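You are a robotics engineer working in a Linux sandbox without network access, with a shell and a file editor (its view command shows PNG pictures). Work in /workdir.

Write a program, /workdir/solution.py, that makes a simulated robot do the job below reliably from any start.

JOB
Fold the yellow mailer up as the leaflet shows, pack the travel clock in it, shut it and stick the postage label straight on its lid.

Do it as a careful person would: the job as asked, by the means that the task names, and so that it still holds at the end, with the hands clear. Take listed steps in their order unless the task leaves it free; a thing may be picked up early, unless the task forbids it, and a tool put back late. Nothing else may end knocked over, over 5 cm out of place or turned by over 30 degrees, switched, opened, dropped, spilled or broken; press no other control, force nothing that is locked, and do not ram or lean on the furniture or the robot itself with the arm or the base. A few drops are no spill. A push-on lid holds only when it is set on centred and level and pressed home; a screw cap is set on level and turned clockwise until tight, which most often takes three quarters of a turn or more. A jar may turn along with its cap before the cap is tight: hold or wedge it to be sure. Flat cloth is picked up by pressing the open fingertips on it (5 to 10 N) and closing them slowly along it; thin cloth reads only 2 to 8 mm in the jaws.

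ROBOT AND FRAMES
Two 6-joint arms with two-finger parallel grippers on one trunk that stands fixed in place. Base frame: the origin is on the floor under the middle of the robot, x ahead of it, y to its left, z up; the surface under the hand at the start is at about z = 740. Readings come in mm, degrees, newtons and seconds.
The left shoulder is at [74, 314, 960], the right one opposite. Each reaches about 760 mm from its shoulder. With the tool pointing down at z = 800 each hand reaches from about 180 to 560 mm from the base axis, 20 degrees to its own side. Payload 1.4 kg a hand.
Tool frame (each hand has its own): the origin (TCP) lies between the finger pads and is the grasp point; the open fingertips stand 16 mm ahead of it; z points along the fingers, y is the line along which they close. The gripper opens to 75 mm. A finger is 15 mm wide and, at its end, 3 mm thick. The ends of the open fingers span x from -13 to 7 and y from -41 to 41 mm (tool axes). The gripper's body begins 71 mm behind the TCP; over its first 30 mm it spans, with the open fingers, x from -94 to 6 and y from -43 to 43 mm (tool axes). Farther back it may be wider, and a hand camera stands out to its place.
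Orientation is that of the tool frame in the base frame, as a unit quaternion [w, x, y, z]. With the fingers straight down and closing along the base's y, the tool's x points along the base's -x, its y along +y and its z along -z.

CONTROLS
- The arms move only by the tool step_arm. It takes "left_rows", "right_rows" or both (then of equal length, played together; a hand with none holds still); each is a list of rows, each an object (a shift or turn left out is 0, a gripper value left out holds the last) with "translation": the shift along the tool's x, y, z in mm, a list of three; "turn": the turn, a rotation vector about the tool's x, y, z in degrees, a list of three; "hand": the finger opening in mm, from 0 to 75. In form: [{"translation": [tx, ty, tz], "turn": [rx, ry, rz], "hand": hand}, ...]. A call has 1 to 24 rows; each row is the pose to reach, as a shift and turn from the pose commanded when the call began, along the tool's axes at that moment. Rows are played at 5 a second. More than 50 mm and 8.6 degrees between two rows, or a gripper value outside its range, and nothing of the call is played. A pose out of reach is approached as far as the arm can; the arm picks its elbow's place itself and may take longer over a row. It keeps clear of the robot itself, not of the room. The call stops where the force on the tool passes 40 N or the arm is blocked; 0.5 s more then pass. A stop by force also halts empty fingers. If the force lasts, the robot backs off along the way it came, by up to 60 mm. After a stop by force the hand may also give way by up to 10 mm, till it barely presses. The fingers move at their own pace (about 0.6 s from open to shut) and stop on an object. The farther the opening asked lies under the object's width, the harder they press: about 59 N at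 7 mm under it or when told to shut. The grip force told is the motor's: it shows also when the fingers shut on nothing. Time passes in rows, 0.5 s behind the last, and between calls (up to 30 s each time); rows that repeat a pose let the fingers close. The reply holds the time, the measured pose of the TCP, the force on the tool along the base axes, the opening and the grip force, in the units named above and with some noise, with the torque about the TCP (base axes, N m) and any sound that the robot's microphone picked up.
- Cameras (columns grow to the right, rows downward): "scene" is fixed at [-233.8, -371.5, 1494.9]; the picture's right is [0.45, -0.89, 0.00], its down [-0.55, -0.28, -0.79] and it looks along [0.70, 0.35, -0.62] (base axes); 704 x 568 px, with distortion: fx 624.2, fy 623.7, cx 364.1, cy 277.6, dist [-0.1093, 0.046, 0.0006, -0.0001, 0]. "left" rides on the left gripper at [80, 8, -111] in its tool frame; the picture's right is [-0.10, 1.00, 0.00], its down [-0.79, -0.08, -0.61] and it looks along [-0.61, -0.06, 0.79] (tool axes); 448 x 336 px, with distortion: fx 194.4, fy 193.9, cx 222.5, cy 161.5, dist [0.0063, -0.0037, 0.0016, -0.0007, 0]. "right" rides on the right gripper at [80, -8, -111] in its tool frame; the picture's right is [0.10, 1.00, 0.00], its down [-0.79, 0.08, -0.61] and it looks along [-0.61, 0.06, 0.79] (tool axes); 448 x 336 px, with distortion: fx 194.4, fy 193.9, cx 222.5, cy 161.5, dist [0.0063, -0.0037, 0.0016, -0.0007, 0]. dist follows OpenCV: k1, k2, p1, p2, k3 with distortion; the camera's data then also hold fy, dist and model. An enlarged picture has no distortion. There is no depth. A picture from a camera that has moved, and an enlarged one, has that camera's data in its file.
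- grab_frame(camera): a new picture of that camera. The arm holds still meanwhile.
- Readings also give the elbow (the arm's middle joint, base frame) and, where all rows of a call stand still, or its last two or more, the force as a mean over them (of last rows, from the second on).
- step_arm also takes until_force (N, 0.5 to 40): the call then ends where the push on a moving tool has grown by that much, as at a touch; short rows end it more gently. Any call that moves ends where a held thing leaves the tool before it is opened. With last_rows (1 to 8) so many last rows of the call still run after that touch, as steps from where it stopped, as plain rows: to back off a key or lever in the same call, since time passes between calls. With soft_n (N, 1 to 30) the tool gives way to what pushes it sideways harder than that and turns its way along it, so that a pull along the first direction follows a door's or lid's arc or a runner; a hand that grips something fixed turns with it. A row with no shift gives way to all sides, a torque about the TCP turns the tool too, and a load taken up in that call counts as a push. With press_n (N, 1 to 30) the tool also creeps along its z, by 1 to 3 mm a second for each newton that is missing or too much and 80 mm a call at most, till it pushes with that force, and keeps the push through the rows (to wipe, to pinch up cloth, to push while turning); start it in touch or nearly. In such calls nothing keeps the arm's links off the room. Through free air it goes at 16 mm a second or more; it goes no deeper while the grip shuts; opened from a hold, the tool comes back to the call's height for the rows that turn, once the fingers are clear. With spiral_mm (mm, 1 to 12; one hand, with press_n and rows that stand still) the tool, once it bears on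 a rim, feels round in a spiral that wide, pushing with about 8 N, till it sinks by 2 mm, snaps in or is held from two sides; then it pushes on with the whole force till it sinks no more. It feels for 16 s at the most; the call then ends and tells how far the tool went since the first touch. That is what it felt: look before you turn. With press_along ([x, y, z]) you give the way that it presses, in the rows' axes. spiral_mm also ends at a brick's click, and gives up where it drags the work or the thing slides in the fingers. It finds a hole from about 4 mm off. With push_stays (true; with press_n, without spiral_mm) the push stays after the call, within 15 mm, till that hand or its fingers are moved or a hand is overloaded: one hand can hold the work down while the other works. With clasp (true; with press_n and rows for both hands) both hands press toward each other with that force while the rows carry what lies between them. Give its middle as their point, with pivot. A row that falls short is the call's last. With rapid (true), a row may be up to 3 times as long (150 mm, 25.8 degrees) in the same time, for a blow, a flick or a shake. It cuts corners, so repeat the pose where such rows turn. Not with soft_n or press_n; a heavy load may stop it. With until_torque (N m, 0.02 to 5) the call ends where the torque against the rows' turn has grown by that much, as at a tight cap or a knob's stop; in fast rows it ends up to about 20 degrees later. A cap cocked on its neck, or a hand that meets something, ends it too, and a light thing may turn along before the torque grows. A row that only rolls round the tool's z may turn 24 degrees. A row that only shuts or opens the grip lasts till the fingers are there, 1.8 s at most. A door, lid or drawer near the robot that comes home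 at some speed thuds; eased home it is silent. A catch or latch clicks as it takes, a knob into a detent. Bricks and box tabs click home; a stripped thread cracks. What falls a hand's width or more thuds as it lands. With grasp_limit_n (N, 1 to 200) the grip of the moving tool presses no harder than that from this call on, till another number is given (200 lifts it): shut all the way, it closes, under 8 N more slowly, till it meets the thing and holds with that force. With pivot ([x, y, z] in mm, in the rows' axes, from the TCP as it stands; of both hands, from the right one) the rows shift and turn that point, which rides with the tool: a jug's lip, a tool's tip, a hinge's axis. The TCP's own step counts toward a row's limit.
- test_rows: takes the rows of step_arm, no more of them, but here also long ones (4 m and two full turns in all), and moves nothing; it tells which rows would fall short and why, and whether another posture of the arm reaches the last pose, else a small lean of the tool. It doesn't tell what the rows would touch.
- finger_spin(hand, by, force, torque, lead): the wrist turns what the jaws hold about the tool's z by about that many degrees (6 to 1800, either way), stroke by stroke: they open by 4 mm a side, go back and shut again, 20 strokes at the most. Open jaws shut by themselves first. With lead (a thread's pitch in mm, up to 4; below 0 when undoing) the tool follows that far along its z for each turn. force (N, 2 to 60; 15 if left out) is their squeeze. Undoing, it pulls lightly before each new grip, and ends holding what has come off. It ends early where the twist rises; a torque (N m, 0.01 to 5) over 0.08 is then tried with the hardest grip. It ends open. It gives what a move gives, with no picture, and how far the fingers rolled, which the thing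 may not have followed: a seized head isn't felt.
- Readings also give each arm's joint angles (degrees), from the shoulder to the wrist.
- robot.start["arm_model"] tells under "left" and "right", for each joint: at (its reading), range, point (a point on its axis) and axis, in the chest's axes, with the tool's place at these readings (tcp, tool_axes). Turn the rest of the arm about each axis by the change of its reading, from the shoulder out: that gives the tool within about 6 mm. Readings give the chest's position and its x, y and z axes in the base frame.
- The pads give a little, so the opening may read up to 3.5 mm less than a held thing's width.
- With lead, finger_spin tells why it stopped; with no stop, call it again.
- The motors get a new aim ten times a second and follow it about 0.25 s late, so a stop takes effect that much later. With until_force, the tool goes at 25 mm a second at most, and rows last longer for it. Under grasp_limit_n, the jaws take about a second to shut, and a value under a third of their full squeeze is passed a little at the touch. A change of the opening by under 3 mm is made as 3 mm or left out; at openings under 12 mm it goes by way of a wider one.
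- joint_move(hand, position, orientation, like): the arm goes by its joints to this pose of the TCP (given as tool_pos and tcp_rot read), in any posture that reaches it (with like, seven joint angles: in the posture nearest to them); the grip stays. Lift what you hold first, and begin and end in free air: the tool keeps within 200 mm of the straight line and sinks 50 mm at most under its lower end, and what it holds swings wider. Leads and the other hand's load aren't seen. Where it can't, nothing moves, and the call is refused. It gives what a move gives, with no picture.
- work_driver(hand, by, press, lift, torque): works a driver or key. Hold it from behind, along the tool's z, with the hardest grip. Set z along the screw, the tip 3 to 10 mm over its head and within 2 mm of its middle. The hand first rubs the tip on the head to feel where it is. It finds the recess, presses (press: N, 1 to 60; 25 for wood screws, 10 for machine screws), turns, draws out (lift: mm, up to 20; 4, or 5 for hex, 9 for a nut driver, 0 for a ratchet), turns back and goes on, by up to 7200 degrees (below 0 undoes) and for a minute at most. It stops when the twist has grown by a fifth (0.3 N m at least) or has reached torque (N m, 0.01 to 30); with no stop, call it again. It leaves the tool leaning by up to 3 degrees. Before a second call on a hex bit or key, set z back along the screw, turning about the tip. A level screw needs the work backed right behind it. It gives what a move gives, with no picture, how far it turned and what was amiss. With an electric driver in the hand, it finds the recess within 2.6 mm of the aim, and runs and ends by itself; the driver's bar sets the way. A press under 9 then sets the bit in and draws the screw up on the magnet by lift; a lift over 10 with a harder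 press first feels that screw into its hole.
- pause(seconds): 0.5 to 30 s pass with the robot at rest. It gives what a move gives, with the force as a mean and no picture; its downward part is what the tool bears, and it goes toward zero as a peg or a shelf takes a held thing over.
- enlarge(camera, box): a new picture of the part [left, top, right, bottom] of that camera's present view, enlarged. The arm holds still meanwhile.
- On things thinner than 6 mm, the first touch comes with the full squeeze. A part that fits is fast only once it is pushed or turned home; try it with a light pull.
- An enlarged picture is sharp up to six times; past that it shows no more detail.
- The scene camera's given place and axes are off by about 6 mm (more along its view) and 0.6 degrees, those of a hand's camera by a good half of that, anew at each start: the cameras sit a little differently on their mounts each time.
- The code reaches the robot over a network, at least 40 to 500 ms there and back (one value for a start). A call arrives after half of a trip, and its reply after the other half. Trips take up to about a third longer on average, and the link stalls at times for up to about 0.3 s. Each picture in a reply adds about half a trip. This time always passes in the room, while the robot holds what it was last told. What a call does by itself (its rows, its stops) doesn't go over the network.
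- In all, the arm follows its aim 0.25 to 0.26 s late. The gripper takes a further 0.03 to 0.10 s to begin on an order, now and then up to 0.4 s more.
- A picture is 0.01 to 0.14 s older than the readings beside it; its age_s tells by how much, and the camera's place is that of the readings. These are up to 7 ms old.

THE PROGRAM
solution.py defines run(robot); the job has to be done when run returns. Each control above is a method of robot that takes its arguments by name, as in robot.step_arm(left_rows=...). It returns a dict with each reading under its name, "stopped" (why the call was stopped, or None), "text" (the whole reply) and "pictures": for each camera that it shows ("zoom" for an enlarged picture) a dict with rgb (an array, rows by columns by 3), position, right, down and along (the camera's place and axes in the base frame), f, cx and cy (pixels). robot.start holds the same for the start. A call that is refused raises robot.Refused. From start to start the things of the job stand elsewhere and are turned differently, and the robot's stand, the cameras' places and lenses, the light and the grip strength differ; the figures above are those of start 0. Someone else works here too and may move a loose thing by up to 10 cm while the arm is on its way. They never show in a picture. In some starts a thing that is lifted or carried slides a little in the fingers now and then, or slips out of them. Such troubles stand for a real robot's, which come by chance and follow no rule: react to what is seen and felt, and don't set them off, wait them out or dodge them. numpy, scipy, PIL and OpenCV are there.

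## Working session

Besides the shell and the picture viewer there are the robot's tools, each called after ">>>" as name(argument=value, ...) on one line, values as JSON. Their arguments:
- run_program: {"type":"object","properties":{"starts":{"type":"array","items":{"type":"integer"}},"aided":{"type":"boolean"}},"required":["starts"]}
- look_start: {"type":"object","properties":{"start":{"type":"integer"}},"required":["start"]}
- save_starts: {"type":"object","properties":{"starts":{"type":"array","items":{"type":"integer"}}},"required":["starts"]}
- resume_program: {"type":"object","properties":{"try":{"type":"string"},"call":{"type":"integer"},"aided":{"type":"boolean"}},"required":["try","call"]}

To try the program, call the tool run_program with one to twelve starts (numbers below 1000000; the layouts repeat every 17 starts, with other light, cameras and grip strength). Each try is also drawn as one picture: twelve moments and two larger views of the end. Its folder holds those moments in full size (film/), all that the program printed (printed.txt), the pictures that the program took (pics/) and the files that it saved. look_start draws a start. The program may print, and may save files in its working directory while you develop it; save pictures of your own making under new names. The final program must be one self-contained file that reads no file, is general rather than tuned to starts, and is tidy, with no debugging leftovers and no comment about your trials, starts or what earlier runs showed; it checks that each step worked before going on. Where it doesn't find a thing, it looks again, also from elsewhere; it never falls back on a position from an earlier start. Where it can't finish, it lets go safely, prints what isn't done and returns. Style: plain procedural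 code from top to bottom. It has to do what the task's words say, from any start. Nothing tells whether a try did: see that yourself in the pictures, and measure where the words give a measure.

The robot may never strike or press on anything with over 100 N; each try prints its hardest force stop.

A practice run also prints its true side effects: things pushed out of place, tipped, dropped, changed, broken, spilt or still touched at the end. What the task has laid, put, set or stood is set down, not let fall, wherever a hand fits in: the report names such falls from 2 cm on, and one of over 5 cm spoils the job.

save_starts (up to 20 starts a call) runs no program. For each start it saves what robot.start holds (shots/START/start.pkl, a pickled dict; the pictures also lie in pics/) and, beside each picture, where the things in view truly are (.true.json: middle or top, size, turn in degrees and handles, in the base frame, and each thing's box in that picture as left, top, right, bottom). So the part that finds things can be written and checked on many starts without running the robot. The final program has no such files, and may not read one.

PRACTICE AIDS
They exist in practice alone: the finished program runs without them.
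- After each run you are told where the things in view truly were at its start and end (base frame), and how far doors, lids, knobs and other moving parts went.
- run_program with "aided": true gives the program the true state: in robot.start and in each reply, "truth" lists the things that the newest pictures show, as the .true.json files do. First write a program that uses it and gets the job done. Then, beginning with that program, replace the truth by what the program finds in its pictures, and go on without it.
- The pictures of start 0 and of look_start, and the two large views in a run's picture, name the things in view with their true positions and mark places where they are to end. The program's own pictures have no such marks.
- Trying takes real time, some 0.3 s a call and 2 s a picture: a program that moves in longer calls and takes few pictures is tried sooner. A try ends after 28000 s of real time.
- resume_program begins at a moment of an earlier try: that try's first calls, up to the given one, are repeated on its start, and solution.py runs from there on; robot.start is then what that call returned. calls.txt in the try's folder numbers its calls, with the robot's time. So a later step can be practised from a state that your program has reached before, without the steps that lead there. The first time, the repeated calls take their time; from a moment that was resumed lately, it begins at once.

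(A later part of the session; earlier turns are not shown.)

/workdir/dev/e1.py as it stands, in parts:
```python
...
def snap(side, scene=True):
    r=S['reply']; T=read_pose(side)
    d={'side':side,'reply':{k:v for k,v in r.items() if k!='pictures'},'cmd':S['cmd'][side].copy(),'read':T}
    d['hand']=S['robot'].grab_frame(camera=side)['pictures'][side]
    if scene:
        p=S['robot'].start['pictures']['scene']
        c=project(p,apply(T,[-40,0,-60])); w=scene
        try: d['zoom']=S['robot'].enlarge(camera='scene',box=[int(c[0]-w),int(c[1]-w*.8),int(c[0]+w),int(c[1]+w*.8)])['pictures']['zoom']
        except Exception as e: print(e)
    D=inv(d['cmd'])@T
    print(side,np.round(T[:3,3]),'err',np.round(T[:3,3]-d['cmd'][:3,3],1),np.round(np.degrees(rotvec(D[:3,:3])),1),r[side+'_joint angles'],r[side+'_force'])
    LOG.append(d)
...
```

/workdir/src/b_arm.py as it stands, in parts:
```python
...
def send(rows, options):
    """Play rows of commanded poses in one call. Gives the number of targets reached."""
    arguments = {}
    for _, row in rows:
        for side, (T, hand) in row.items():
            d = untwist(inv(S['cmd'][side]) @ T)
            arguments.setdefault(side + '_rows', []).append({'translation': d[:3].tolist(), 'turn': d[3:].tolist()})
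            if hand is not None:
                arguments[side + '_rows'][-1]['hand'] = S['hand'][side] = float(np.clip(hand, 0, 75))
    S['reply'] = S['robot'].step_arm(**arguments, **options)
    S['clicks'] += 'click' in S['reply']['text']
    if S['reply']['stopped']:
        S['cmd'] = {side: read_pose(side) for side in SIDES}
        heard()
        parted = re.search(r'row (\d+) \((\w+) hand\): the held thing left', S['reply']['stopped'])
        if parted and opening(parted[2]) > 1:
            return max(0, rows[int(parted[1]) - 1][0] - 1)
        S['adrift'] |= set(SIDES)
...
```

View /workdir/runs/100_start214/film.png

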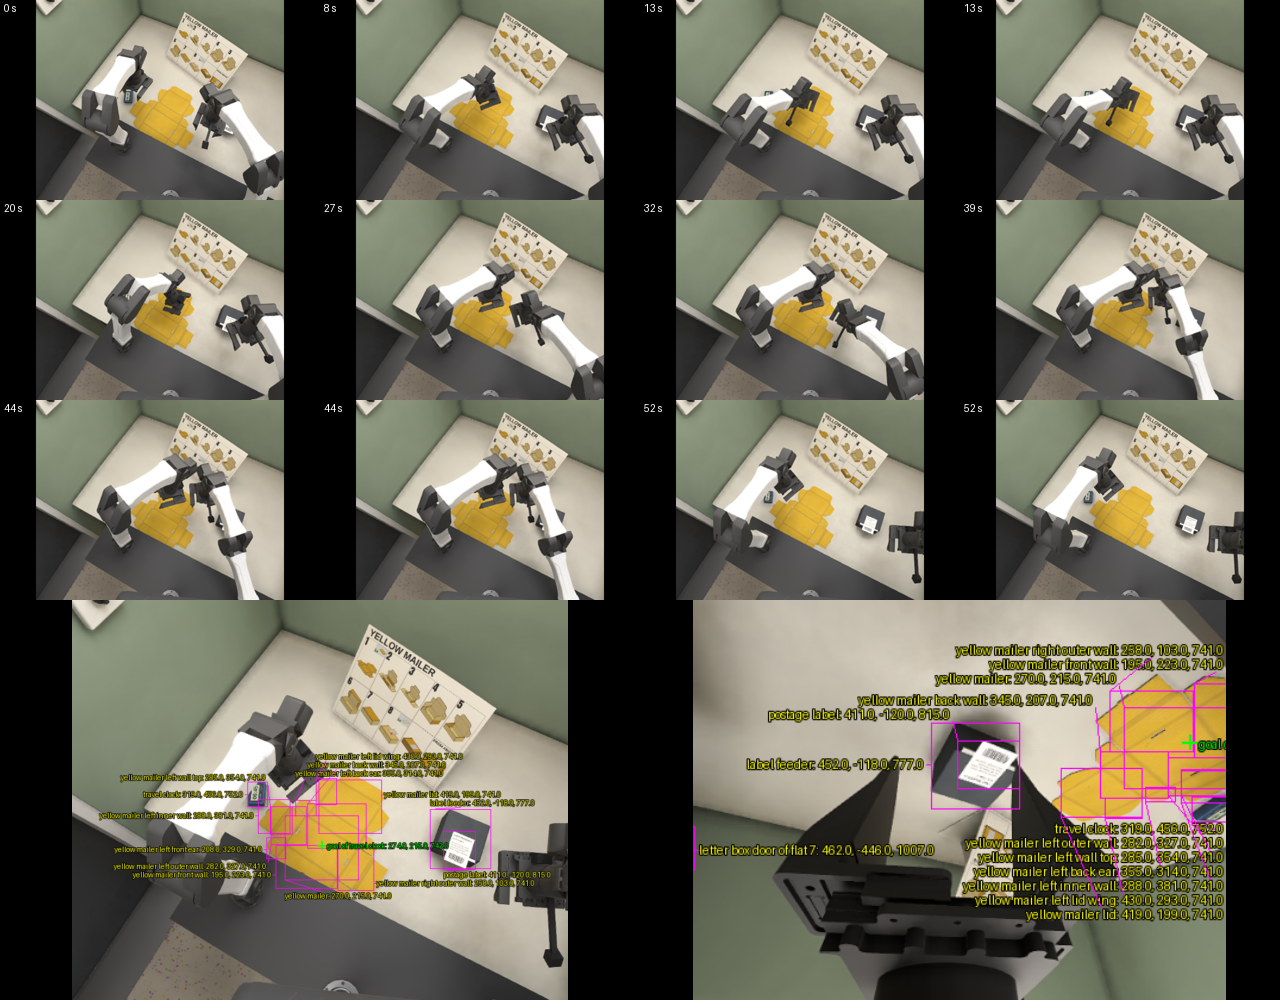

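View /workdir/runs/100_start210/film.png

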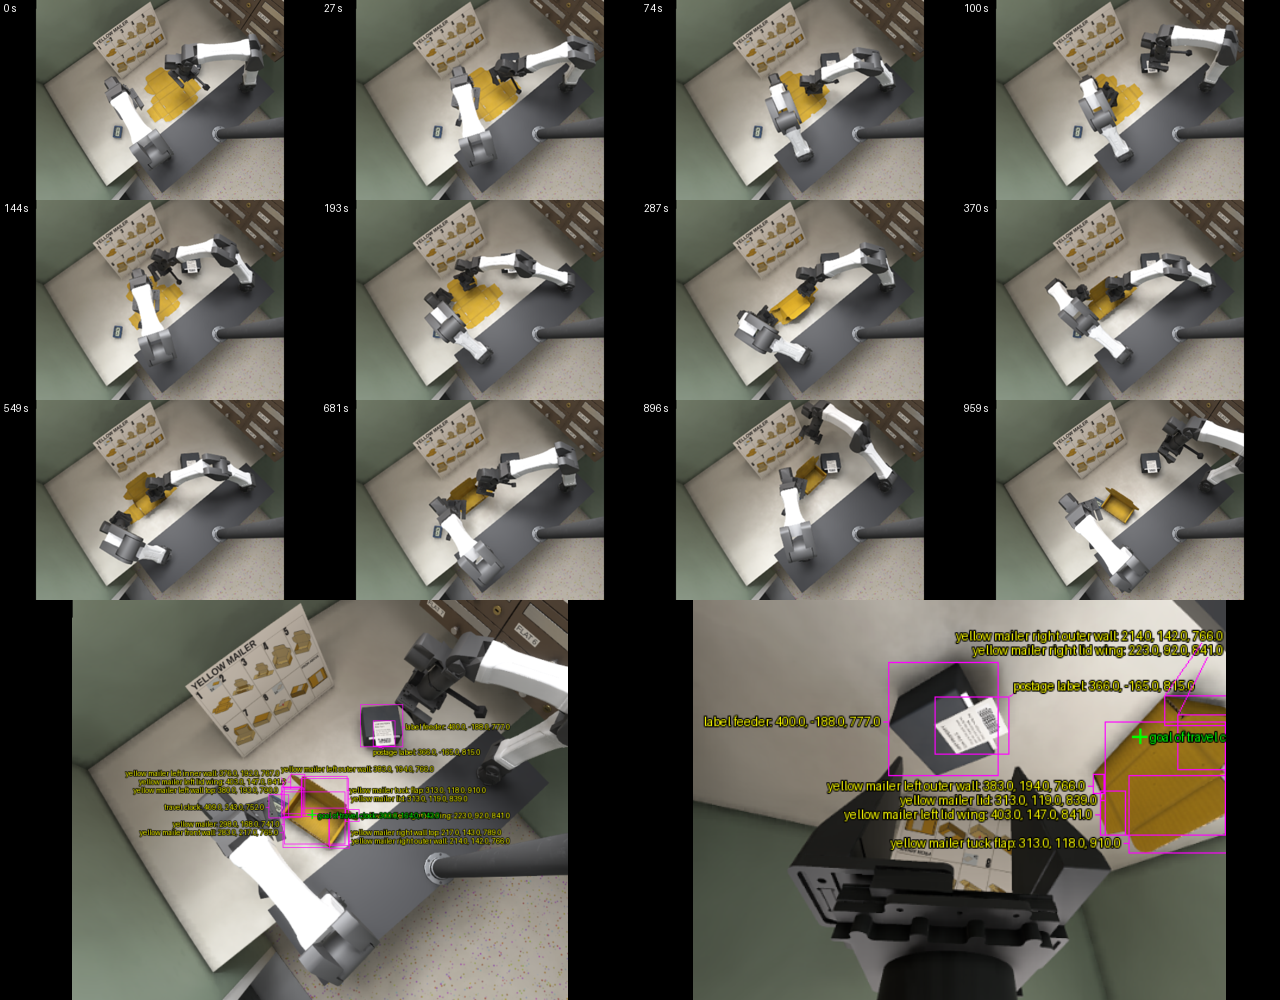

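View /workdir/runs/100_start209/film.png

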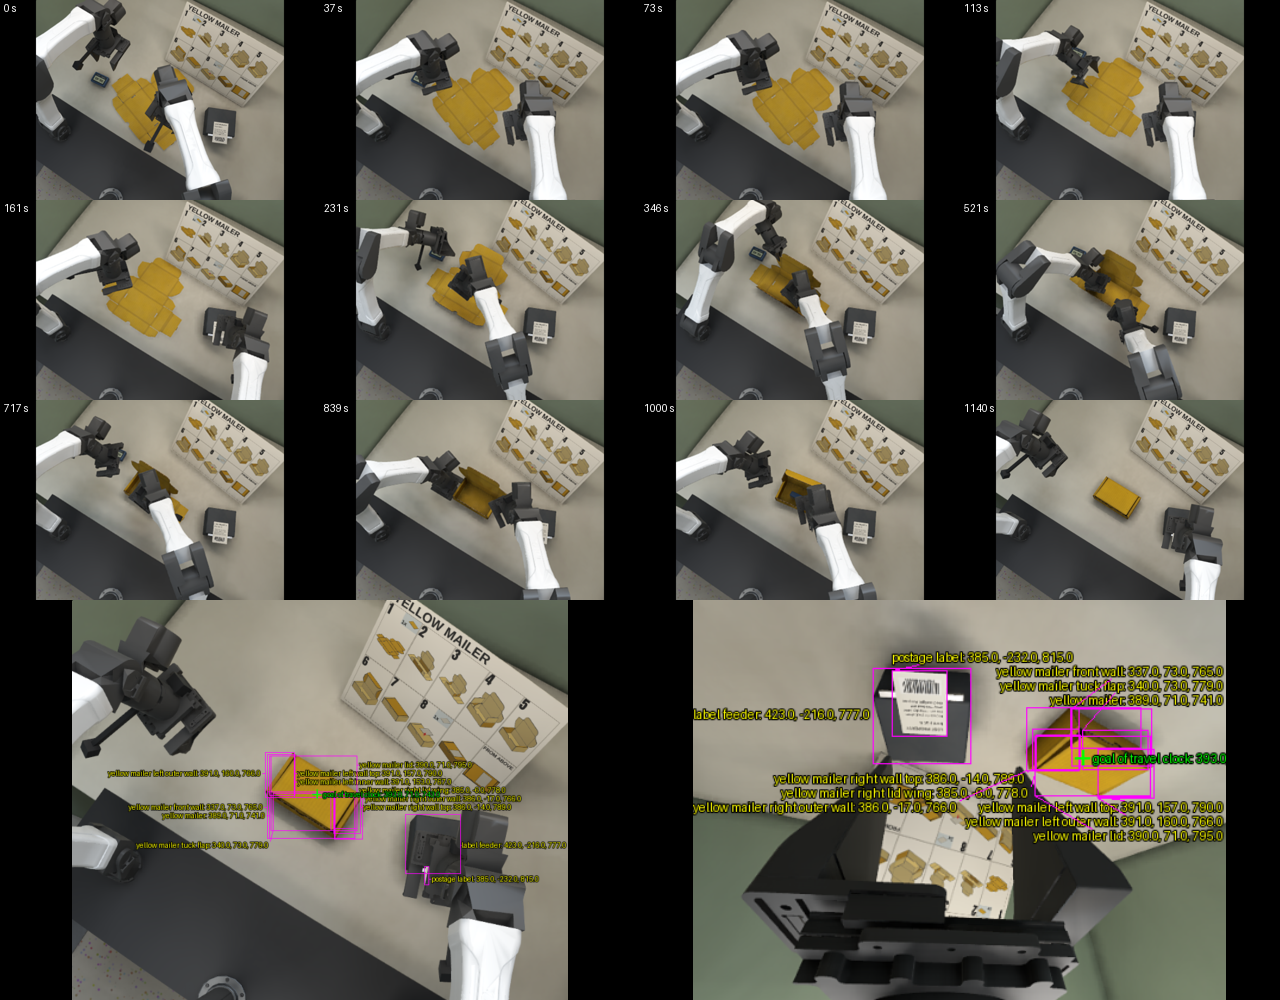

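```bash
cd /workdir && tail -60 runs/100_start210/calls.txt | tr '\n' ';' && ls runs/100_start210/pics | grep png | tail -24 | tr '\n' ' '; echo; tail -130 runs/100_start209/calls.txt | sed 's/step_arm/s/; s/grab_frame/G/' | tr '\n' ';' && ls runs/100_start209/pics | grep png | tail -40 | tr '\n' ' '; cat dev/off.py
```

```text
349 780.4 s step_arm;350 780.7 s grab_frame;351 781.1 s grab_frame;352 783.3 s step_arm;353 786.0 s step_arm;354 786.3 s grab_frame;355 789.1 s step_arm;356 789.4 s grab_frame;357 791.2 s step_arm;358 791.4 s grab_frame;359 793.6 s step_arm;360 796.6 s step_arm;361 798.0 s step_arm;362 801.8 s step_arm;363 803.4 s step_arm;364 806.8 s step_arm;365 808.4 s step_arm;366 809.8 s step_arm;367 811.4 s step_arm;368 812.5 s step_arm;369 815.2 s step_arm;370 816.7 s step_arm;371 817.0 s grab_frame;372 817.4 s grab_frame;373 841.6 s step_arm;374 841.9 s grab_frame;375 842.3 s grab_frame;376 869.9 s step_arm;377 870.1 s grab_frame;378 870.5 s grab_frame;379 895.7 s step_arm;380 898.1 s step_arm;381 900.4 s step_arm;382 904.3 s step_arm;383 906.2 s step_arm;384 908.2 s step_arm;385 909.6 s step_arm;386 911.0 s step_arm;387 912.3 s step_arm;388 913.7 s step_arm;389 914.7 s joint_move;390 916.9 s step_arm;391 919.9 s step_arm;392 922.3 s step_arm;393 922.5 s grab_frame;394 923.0 s grab_frame;395 930.9 s step_arm;396 931.2 s grab_frame;397 931.6 s grab_frame;398 937.3 s step_arm;399 937.6 s grab_frame;400 938.0 s grab_frame;401 944.7 s step_arm;402 946.7 s step_arm;403 948.0 s step_arm;404 949.4 s step_arm;405 950.8 s step_arm;406 952.1 s step_arm;407 954.5 s step_arm;408 958.6 s step_arm;340_right.png 348_left.png 349_right.png 363_left.png 364_right.png 388_left.png 389_right.png 396_left.png 397_right.png 400_left.png 402_left.png 404_left.png 418_left.png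 419_right.png 422_left.png 423_right.png 425_left.png 426_right.png 442_left.png 443_right.png 445_left.png 446_right.png 448_left.png 449_right.png 
407 861.1 s s;408 861.3 s G;409 861.5 s G;410 866.8 s s;411 868.4 s s;412 873.2 s s;413 875.6 s s;414 877.9 s s;415 879.1 s s;416 880.3 s s;417 885.9 s s;418 901.5 s pause;419 903.4 s s;420 906.1 s s;421 908.5 s s;422 908.7 s G;423 908.9 s G;424 912.8 s s;425 914.0 s s;426 918.8 s s;427 921.2 s s;428 923.5 s s;429 924.8 s s;430 925.8 s s;431 931.9 s s;432 947.6 s pause;433 949.4 s s;434 952.2 s s;435 954.7 s s;436 954.8 s G;437 955.1 s G;438 958.2 s s;439 961.1 s s;440 962.5 s s;441 964.4 s s;442 965.8 s s;443 970.1 s s;444 972.6 s s;445 973.8 s s;446 975.1 s s;447 976.3 s s;448 977.6 s s;449 978.8 s s;450 980.1 s s;451 981.3 s s;452 982.6 s s;453 983.9 s s;454 985.1 s s;455 987.8 s s;456 990.7 s s;457 991.9 s s;458 994.6 s s;459 997.1 s s;460 997.2 s G;461 997.4 s G;462 1000.0 s s;463 1002.3 s s;464 1004.8 s s;465 1006.0 s s;466 1008.7 s s;467 1010.8 s s;468 1010.9 s G;469 1011.1 s G;470 1014.2 s s;471 1016.3 s s;472 1017.6 s s;473 1018.8 s s;474 1020.1 s s;475 1021.3 s s;476 1022.8 s s;477 1024.0 s s;478 1027.5 s s;479 1029.4 s s;480 1030.8 s s;481 1032.1 s s;482 1033.3 s s;483 1034.4 s s;484 1036.0 s s;485 1037.4 s s;486 1039.4 s s;487 1041.3 s s;488 1042.8 s s;489 1044.3 s s;490 1046.3 s s;491 1048.8 s s;492 1050.7 s s;493 1053.1 s s;494 1054.6 s s;495 1054.7 s G;496 1055.0 s G;497 1058.8 s s;498 1060.9 s s;499 1063.0 s s;500 1068.6 s pause;501 1070.8 s s;502 1073.0 s s;503 1073.1 s G;504 1073.3 s G;505 1076.8 s s;506 1078.9 s s;507 1080.8 s s;508 1086.4 s pause;509 1088.5 s s;510 1090.5 s s;511 1090.7 s G;512 1090.9 s G;513 1093.9 s s;514 1096.0 s s;515 1097.9 s s;516 1103.5 s pause;517 1105.6 s s;518 1107.6 s s;519 1107.8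 s G;520 1108.0 s G;521 1111.2 s s;522 1113.3 s s;523 1115.2 s s;524 1120.8 s pause;525 1122.9 s s;526 1125.0 s s;527 1125.1 s G;528 1125.3 s G;529 1128.8 s s;530 1130.7 s s;531 1132.0 s s;532 1133.2 s s;533 1134.5 s s;534 1135.7 s s;535 1137.6 s s;536 1139.5 s s;260_right.png 284_left.png 285_right.png 309_left.png 310_right.png 324_left.png 325_right.png 373_left.png 374_right.png 382_left.png 383_right.png 398_left.png 399_right.png 422_left.png 423_right.png 430_left.png 431_right.png 434_left.png 436_left.png 438_left.png 459_left.png 460_right.png 474_left.png 475_right.png 489_left.png 490_right.png 513_left.png 514_right.png 522_left.png 523_right.png 550_left.png 551_right.png 558_left.png 559_right.png 566_left.png 567_right.png 574_left.png 575_right.png 583_left.png 584_right.png import glob,pickle,types,os,sys,time
for _f in sorted(glob.glob('/workdir/src/[a-y]_*.py')): exec(compile(open(_f).read(),_f,'exec'))
from PIL import Image
np.set_printoptions(suppress=True,precision=2,linewidth=200)
note=print
def keep(v): pass
def heard(): pass
def save(a,name='m'): Image.fromarray(np.ascontiguousarray(a)).save('/workdir/pics/'+name+'.png')
def start(s):
    st=pickle.load(open('/workdir/shots/%d/start.pkl'%(s%17),'rb')); begin(types.SimpleNamespace(start=st)); return st
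def loadview(f):
    v=pickle.load(open(f,'rb')); v['rgb']=cv2.imdecode(v['rgb'],1); v['n']=int(os.path.basename(f)[:4]); return v
def rundir(r):
    if r in ('-',None): return sorted(glob.glob('/workdir/runs/*'))[-1]
    a=str(r).split('_'); return sorted(glob.glob('/workdir/runs/%03d_*%s'%(int(a[0]),'start'+a[1] if len(a)>1 else '')) or glob.glob('/workdir/runs/%03d_*start%s_*'%(int(a[0]),a[1])))[0]
def views(r,pat='*'): return [loadview(f) for f in sorted(glob.glob(rundir(r)+'/views/'+pat+'.pkl'))]
def montage(ims,cols=3,w=448,h=350):
    ims=[cv2.resize(i,(w,h),interpolation=cv2.INTER_AREA if i.shape[1]>w else cv2.INTER_CUBIC) for i in ims]
    while len(ims)%cols: ims.append(ims[0]*0)
    return np.vstack([np.hstack(ims[i:i+cols]) for i in range(0,len(ims),cols)])
def fitted(score,stray,D): print('  fit %.2f s%.3f'%(score,stray),D[:2,3].round(),{sh(n):round(a) for n,a in S['angles'].items() if a and n not in S['locked']})
def overlay(v,M=None,angles=None,k=2):
    M=S['M'] if M is None else M; angles=S['angles'] if angles is None else angles
    if 'tint' not in v: prepare(v)
    im=cv2.resize(v['rgb'],None,fx=k,fy=k,interpolation=cv2.INTER_CUBIC)
    c,f,q,n,o=shown_edges(v,M,angles)
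    for p,b in zip(q,o): cv2.circle(im,tuple(np.int32((p+.5)*k)),1,(255,0,0) if b else (0,0,255),-1)
    cs=cv2.findContours(v['hands'],cv2.RETR_LIST,cv2.CHAIN_APPROX_SIMPLE)[0]
    cv2.polylines(im,[c*k for c in cs],True,(0,200,0),1)
    return im if v['name']=='scene' else im[::-1,::-1].copy()
TRUE = {'front': 'front wall', 'back': 'back wall', 'lid': 'lid', 'tuck': 'tuck flap'}
for _s in ('left', 'right'):
    for _n, _k in (('outer wall', 'outer'), ('wall top', 'top'), ('inner wall', 'inner'), ('front ear',) * 2, ('back ear',) * 2, ('lid wing', 'wing')):
        TRUE[_s + ' ' + _k] = _s + ' ' + _n
def tr(v): return {n:v['truth']['yellow mailer '+t]['now'] for n,t in TRUE.items() if 'yellow mailer '+t in v['truth']}
def sh(n): return ''.join(w[0] for w in n.split()) if ' ' in n else n[0].upper()
```

```bash
cd /workdir && cat > /tmp/m.py <<'E'
import sys,cv2,numpy as np,glob
d=sys.argv[1]; cols=int(sys.argv[2]); w=int(sys.argv[3])
ims=[]
for n in sys.argv[4:]:
    f=glob.glob('/workdir/runs/%s/pics/%03d_*.png'%(d,int(n)))[0]
    im=cv2.imread(f)[::-1,::-1].copy()
    im=cv2.resize(im,(w,w*3//4),interpolation=cv2.INTER_CUBIC)
    cv2.putText(im,f.split('/')[-1][:-4],(3,14),0,.5,(0,0,255),1)
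    ims.append(im)
while len(ims)%cols: ims.append(ims[0]*0)
cv2.imwrite('/workdir/pics/m.png',np.vstack([np.hstack(ims[i:i+cols]) for i in range(0,len(ims),cols)]))
E
cp /tmp/m.py dev/pm.py; python3 dev/pm.py 100_start210 4 336 388 389 396 397 400 402 404 418 419 422 423 425 426 442 443
```

```text
(no output)
```

View /workdir/pics/m.png

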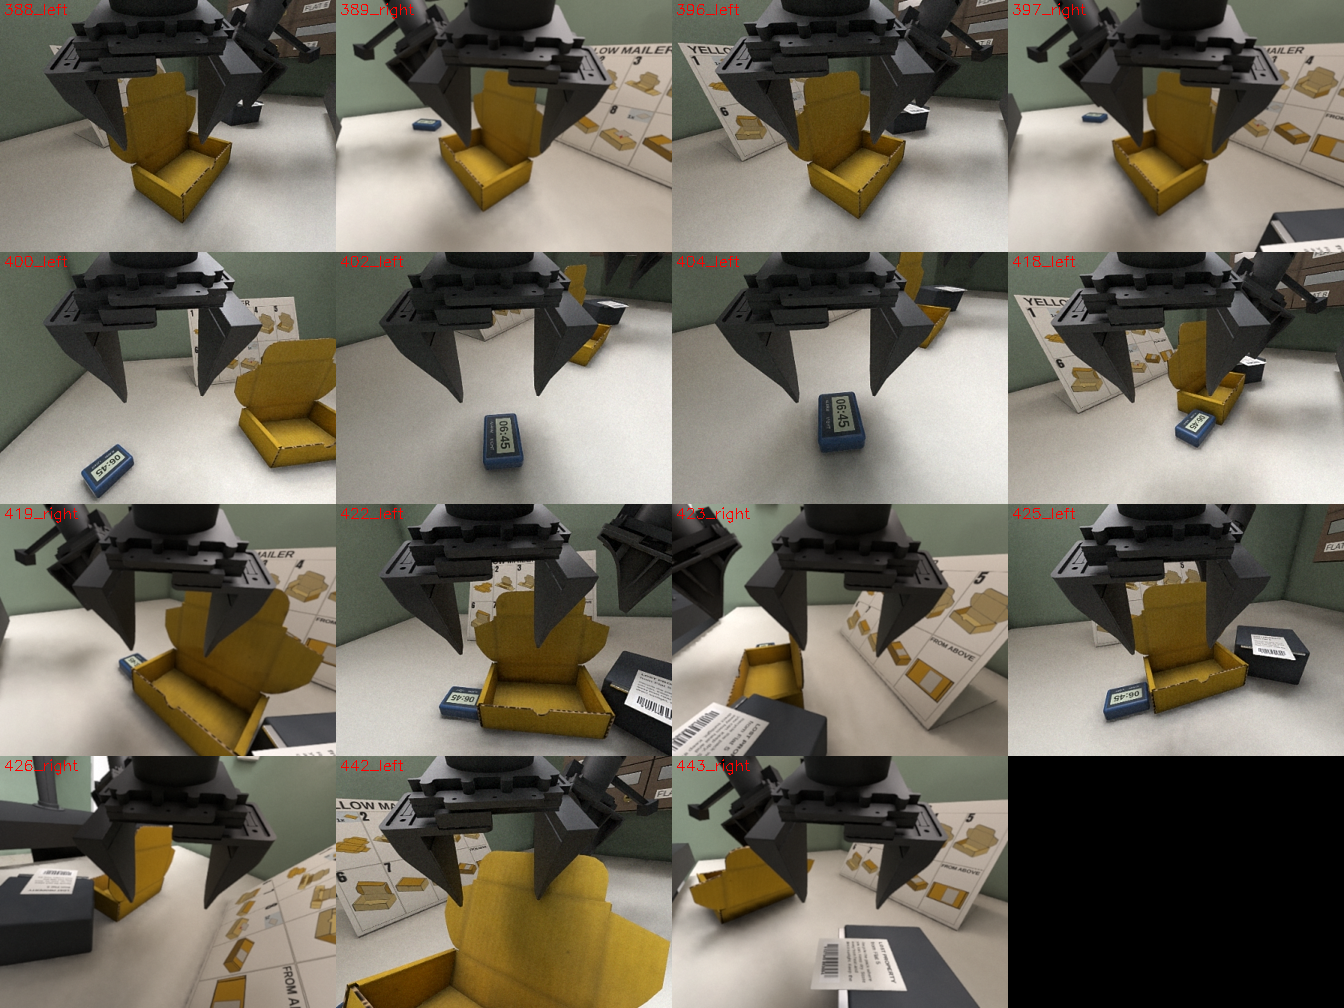

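```bash
cd /workdir && python3 dev/pm.py 100_start209 3 448 459 460 513 514 522 523 550 551 583 && cat src/h_shut.py
```

```text
# ---------------------------------------------------------------- shutting

def on_lid(T, lid=None):
    """A tool pose that was laid out for an upright lid, carried to the lid as it stands or to another angle of it."""
    upright = on_panel('lid', 0, 0, angles={'back': 90, 'lid': 0})
    return on_panel('lid', 0, 0, angles=None if lid is None else {'lid': lid}) @ inv(upright) @ T


def on_wing(a, r):
    """A point of the upright lid's wing, bent by a, that far from its crease."""
    return 76.6 + r * cosd(a), 51.5 - r * sind(a), 110


def on_tuck(a, r, out=0):
    """A point of the upright lid's tuck flap, bent by a, that far from its crease and from its middle plane."""
    return 0, 51.5 - r * sind(a) + out * cosd(a), 149 + r * cosd(a) + out * sind(a)


def fold_wing(side):
    """While the other hand holds the upright lid, turn a wing forward in the grip, then fold it far under between the fingers."""
    def handle(a, r=17):
        return on_lid(at(side, on_wing(a, r), 90 - a, 50, 0, pad(side, 0, -2)))

    def fork(*stops):
        move(**{side: [(on_lid(at(side, (x, 51.5 - depth, 110), 90, 55, 0, pad(side, -gap, -2))), own(side, -force * X), gap)
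                       for x, depth, gap, force in stops],
                other: [(hold, own(side, (force, 0, -3))) for *_, force in stops]}, rows=3)
    name, other = side + ' wing', OTHER[side]
    now, hold = S['angles'][name], on_lid(at(other, (52, 51.5, 165), 90, 58))
    move(**{side: [raised(handle(now, 70), 15), handle(now)], other: [hold @ pose(-50 * Z), hold]}, hands=(36, 36))
    move(**{side: handle(now), other: hold}, hands=(0, 0), rows=2)
    go(side, [handle(a) for a in np.linspace(now, 100, 7)[1:]], hold=10)
    go(side, [handle(78), handle(54)])
    grip(side, 26)
    go(side, handle(54, 58))
    fork((126, 18, 34, 0), (97, 19, 34, .4), (88, 25, 36, 1.6), (77, 28, 36, 3), (64, 27, 34, 3.3), (53, 24, 25, 3))
    wait(SET_TIME)
    fork((58, 53, 60, 0), (125, 53, 60, 0))
    go(other, [(hold, None, 0), (hold, None, 30), hold @ pose(-50 * Z)], rows=3)
    S['angles'][name] = 83


def back_out(side, gap=30, way=50):
    T = S['aim'][side]
    go(side, [T, (T, None, gap), T @ pose(-way * Z)], rows=3)


def lag(side, way):
    """How far the fingertips fall short of their aim along a direction in the mailer's axes."""
    return (apply(S['aim'][side], TIP) - apply(tool(side), TIP)) @ S['M'][:3, :3] @ way


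def bend_tuck():
    """While the left hand holds the lid by its wing, turn the tuck flap forward in the grip and push it on with the upper finger."""
    def wing(a):
        return on_lid(at('left', on_wing(a, 25), 90 - a, 58, 0, pad('left', 0, -2)))

    def stance(a, gap=0, force=0, r=28):
        T = on_lid(at('right', np.add(on_tuck(a, r, gap / 12), 30 * X), 90, 32, -min(a, 72), pad('right', gap)))
        return T, force * np.array([0, np.interp(a, [70, 110], [-.2, .2]), -1]), gap
    now = S['angles']['tuck']
    move(parked('left'), parked('right'))
    move([wing(82) @ pose(-50 * Z), wing(82)], at('right', (80, 20, 230), 90, 40), hands=(36, 40))
    grip('left', 0)
    go('right', [stance(now)[0] @ pose(-50 * Z), stance(now)[0]])
    grip('right', 0)
    go('right', [stance(a) for a in np.linspace(now, 72, 7)[1:]], hold=5)
    go('right', [stance(*p) for p in ((78, 8, 3, 28), (85, 16, 4.5, 30), (98, 26, 5, 30))], rows=3)
    force = 4.5
    for _ in range(10):
        go('right', stance(112, 30, force, 27), rows=3)
        force = np.clip(force + np.clip(lag('right', -Z) / 6 - .3, -3, 1), 1, 10)
    go('right', [stance(*p) for p in ((95, 30, 3, 29), (72, 34, 0, 29), (45, 40, 0, 31))], rows=3)
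    go('right', [shifted(S['aim']['right'], 70, 0, 10), parked('right')])
    go('left', wing(92), rows=3)
    back_out('left')
    S['angles']['tuck'] = 62


def forked(lid, tuck, r, gap, inward=0, closing=0):
    """The open fingers over the lid's edge, the near one on the tuck flap, pushing toward the lid's crease and round it."""
    T = at('right', np.add(on_tuck(tuck, r, 2), 14 * X), 90, 34, lid + np.interp(lid, [5, 75], [8, -48]), pad('right', -gap))
    return on_lid(T, lid), rot(X, lid) @ [0, -closing, -inward], gap


def fork_tuck():
    """Slip the open fingers over the lid's edge, which folds the tuck flap under."""
    lid, tuck = S['angles']['lid'], min(S['angles']['tuck'], 78)
    first = forked(lid, tuck - 14, 32, 48)
    go('right', [shifted(first[0], 70, 0, 35), raised(first[0], 25), first], 48)
    for stop in ((tuck + 3, 32, 46, 3, .5), (86, 31, 44, 5), (103, 30, 38, 5.5), (121, 29, 27, 5.5)):
        go('right', forked(lid, *stop), rows=3)


def back_box():
    """Set the left fingers on the table behind the mailer, so that it cannot slide away."""
    def stance(x, y, z):
        return at('left', (x, y, z), 90, 36, 19)
    go('left', [stance(120, 85, 90), stance(30, 80, 30), stance(-20, 72, 10), stance(-20, 57, 7)], 0)
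    go('left', [stance(-20, 57, -1), (stance(-20, 57, 0), -14 * Z)], rows=3)


def lower_lid():
    """Carry the lid down in the fork until its flap is behind the front wall, then push it home with the far finger."""
    def carry(a, closing):
        for _ in range(3):
            go('right', forked(a, 120, 29, 27 + a / 30, 4.5, closing), mm=7)
            behind = lag('right', rot(X, a) @ -Y)
            closing = min(closing + .2 * max(behind - 7, 0), 5.5)
            if behind < 11:
                break
        return closing

    def pressing(lid, tilt, gap, force):
        return on_lid(at('right', (14, 53, 122), 90, 34, lid + tilt, pad('right', gap)), lid), np.array([0, .3, -force]), gap
    lid, closing = S['angles']['lid'], 2.5
    move(parked('left'), [parked('right'), at('right', (120, -10, 205), 90, 36)])
    if lid > 20:
        back_box()
    fork_tuck()
    if lid <= 20:
        closing = carry(26, carry(14, closing))
        back_box()
    for a in (36, 46, 56, 64, 72):
        if a > lid:
            closing = carry(a, closing)
    for stop in ((75, -44, 31, 3), (77, -33, 38, 3), (81, -20, 46, 4), (86, -8, 50, 5), (90, -3, 50, 8)):
        go('right', pressing(*stop), rows=4)
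    let_up('right', 55)
    go('right', [shifted(S['aim']['right'], 40, 0, 60), raised(parked('right'), 30), parked('right')])
    let_up('left', 30, -15)
    go('left', [shifted(S['aim']['left'], -130, 0, 50), parked('left')])
    S['angles'].update({'lid': 90, 'tuck': 90, 'left wing': 88, 'right wing': 88})


def press_lid():
    move(at('left', (200, -20, 135), 60, 25), at('right', (0, -30, 100), 20, 22), hands=(None, 50))
    hold_down('right', 0, -32, 50, 22, 12, 0, z=51)
    wait(5)
    let_up('right', 50)
    S['angles'].update(lid=90, tuck=90)


def press_roll(side):
    """Press the top of a rolled side wall level, which sets its inner wall right down on the floor."""
    go(OTHER[side], parked(OTHER[side]))
    hold_down(side, 85, 0, 24, 4, 18, z=52)
    wait(2)
    let_up(side)
```

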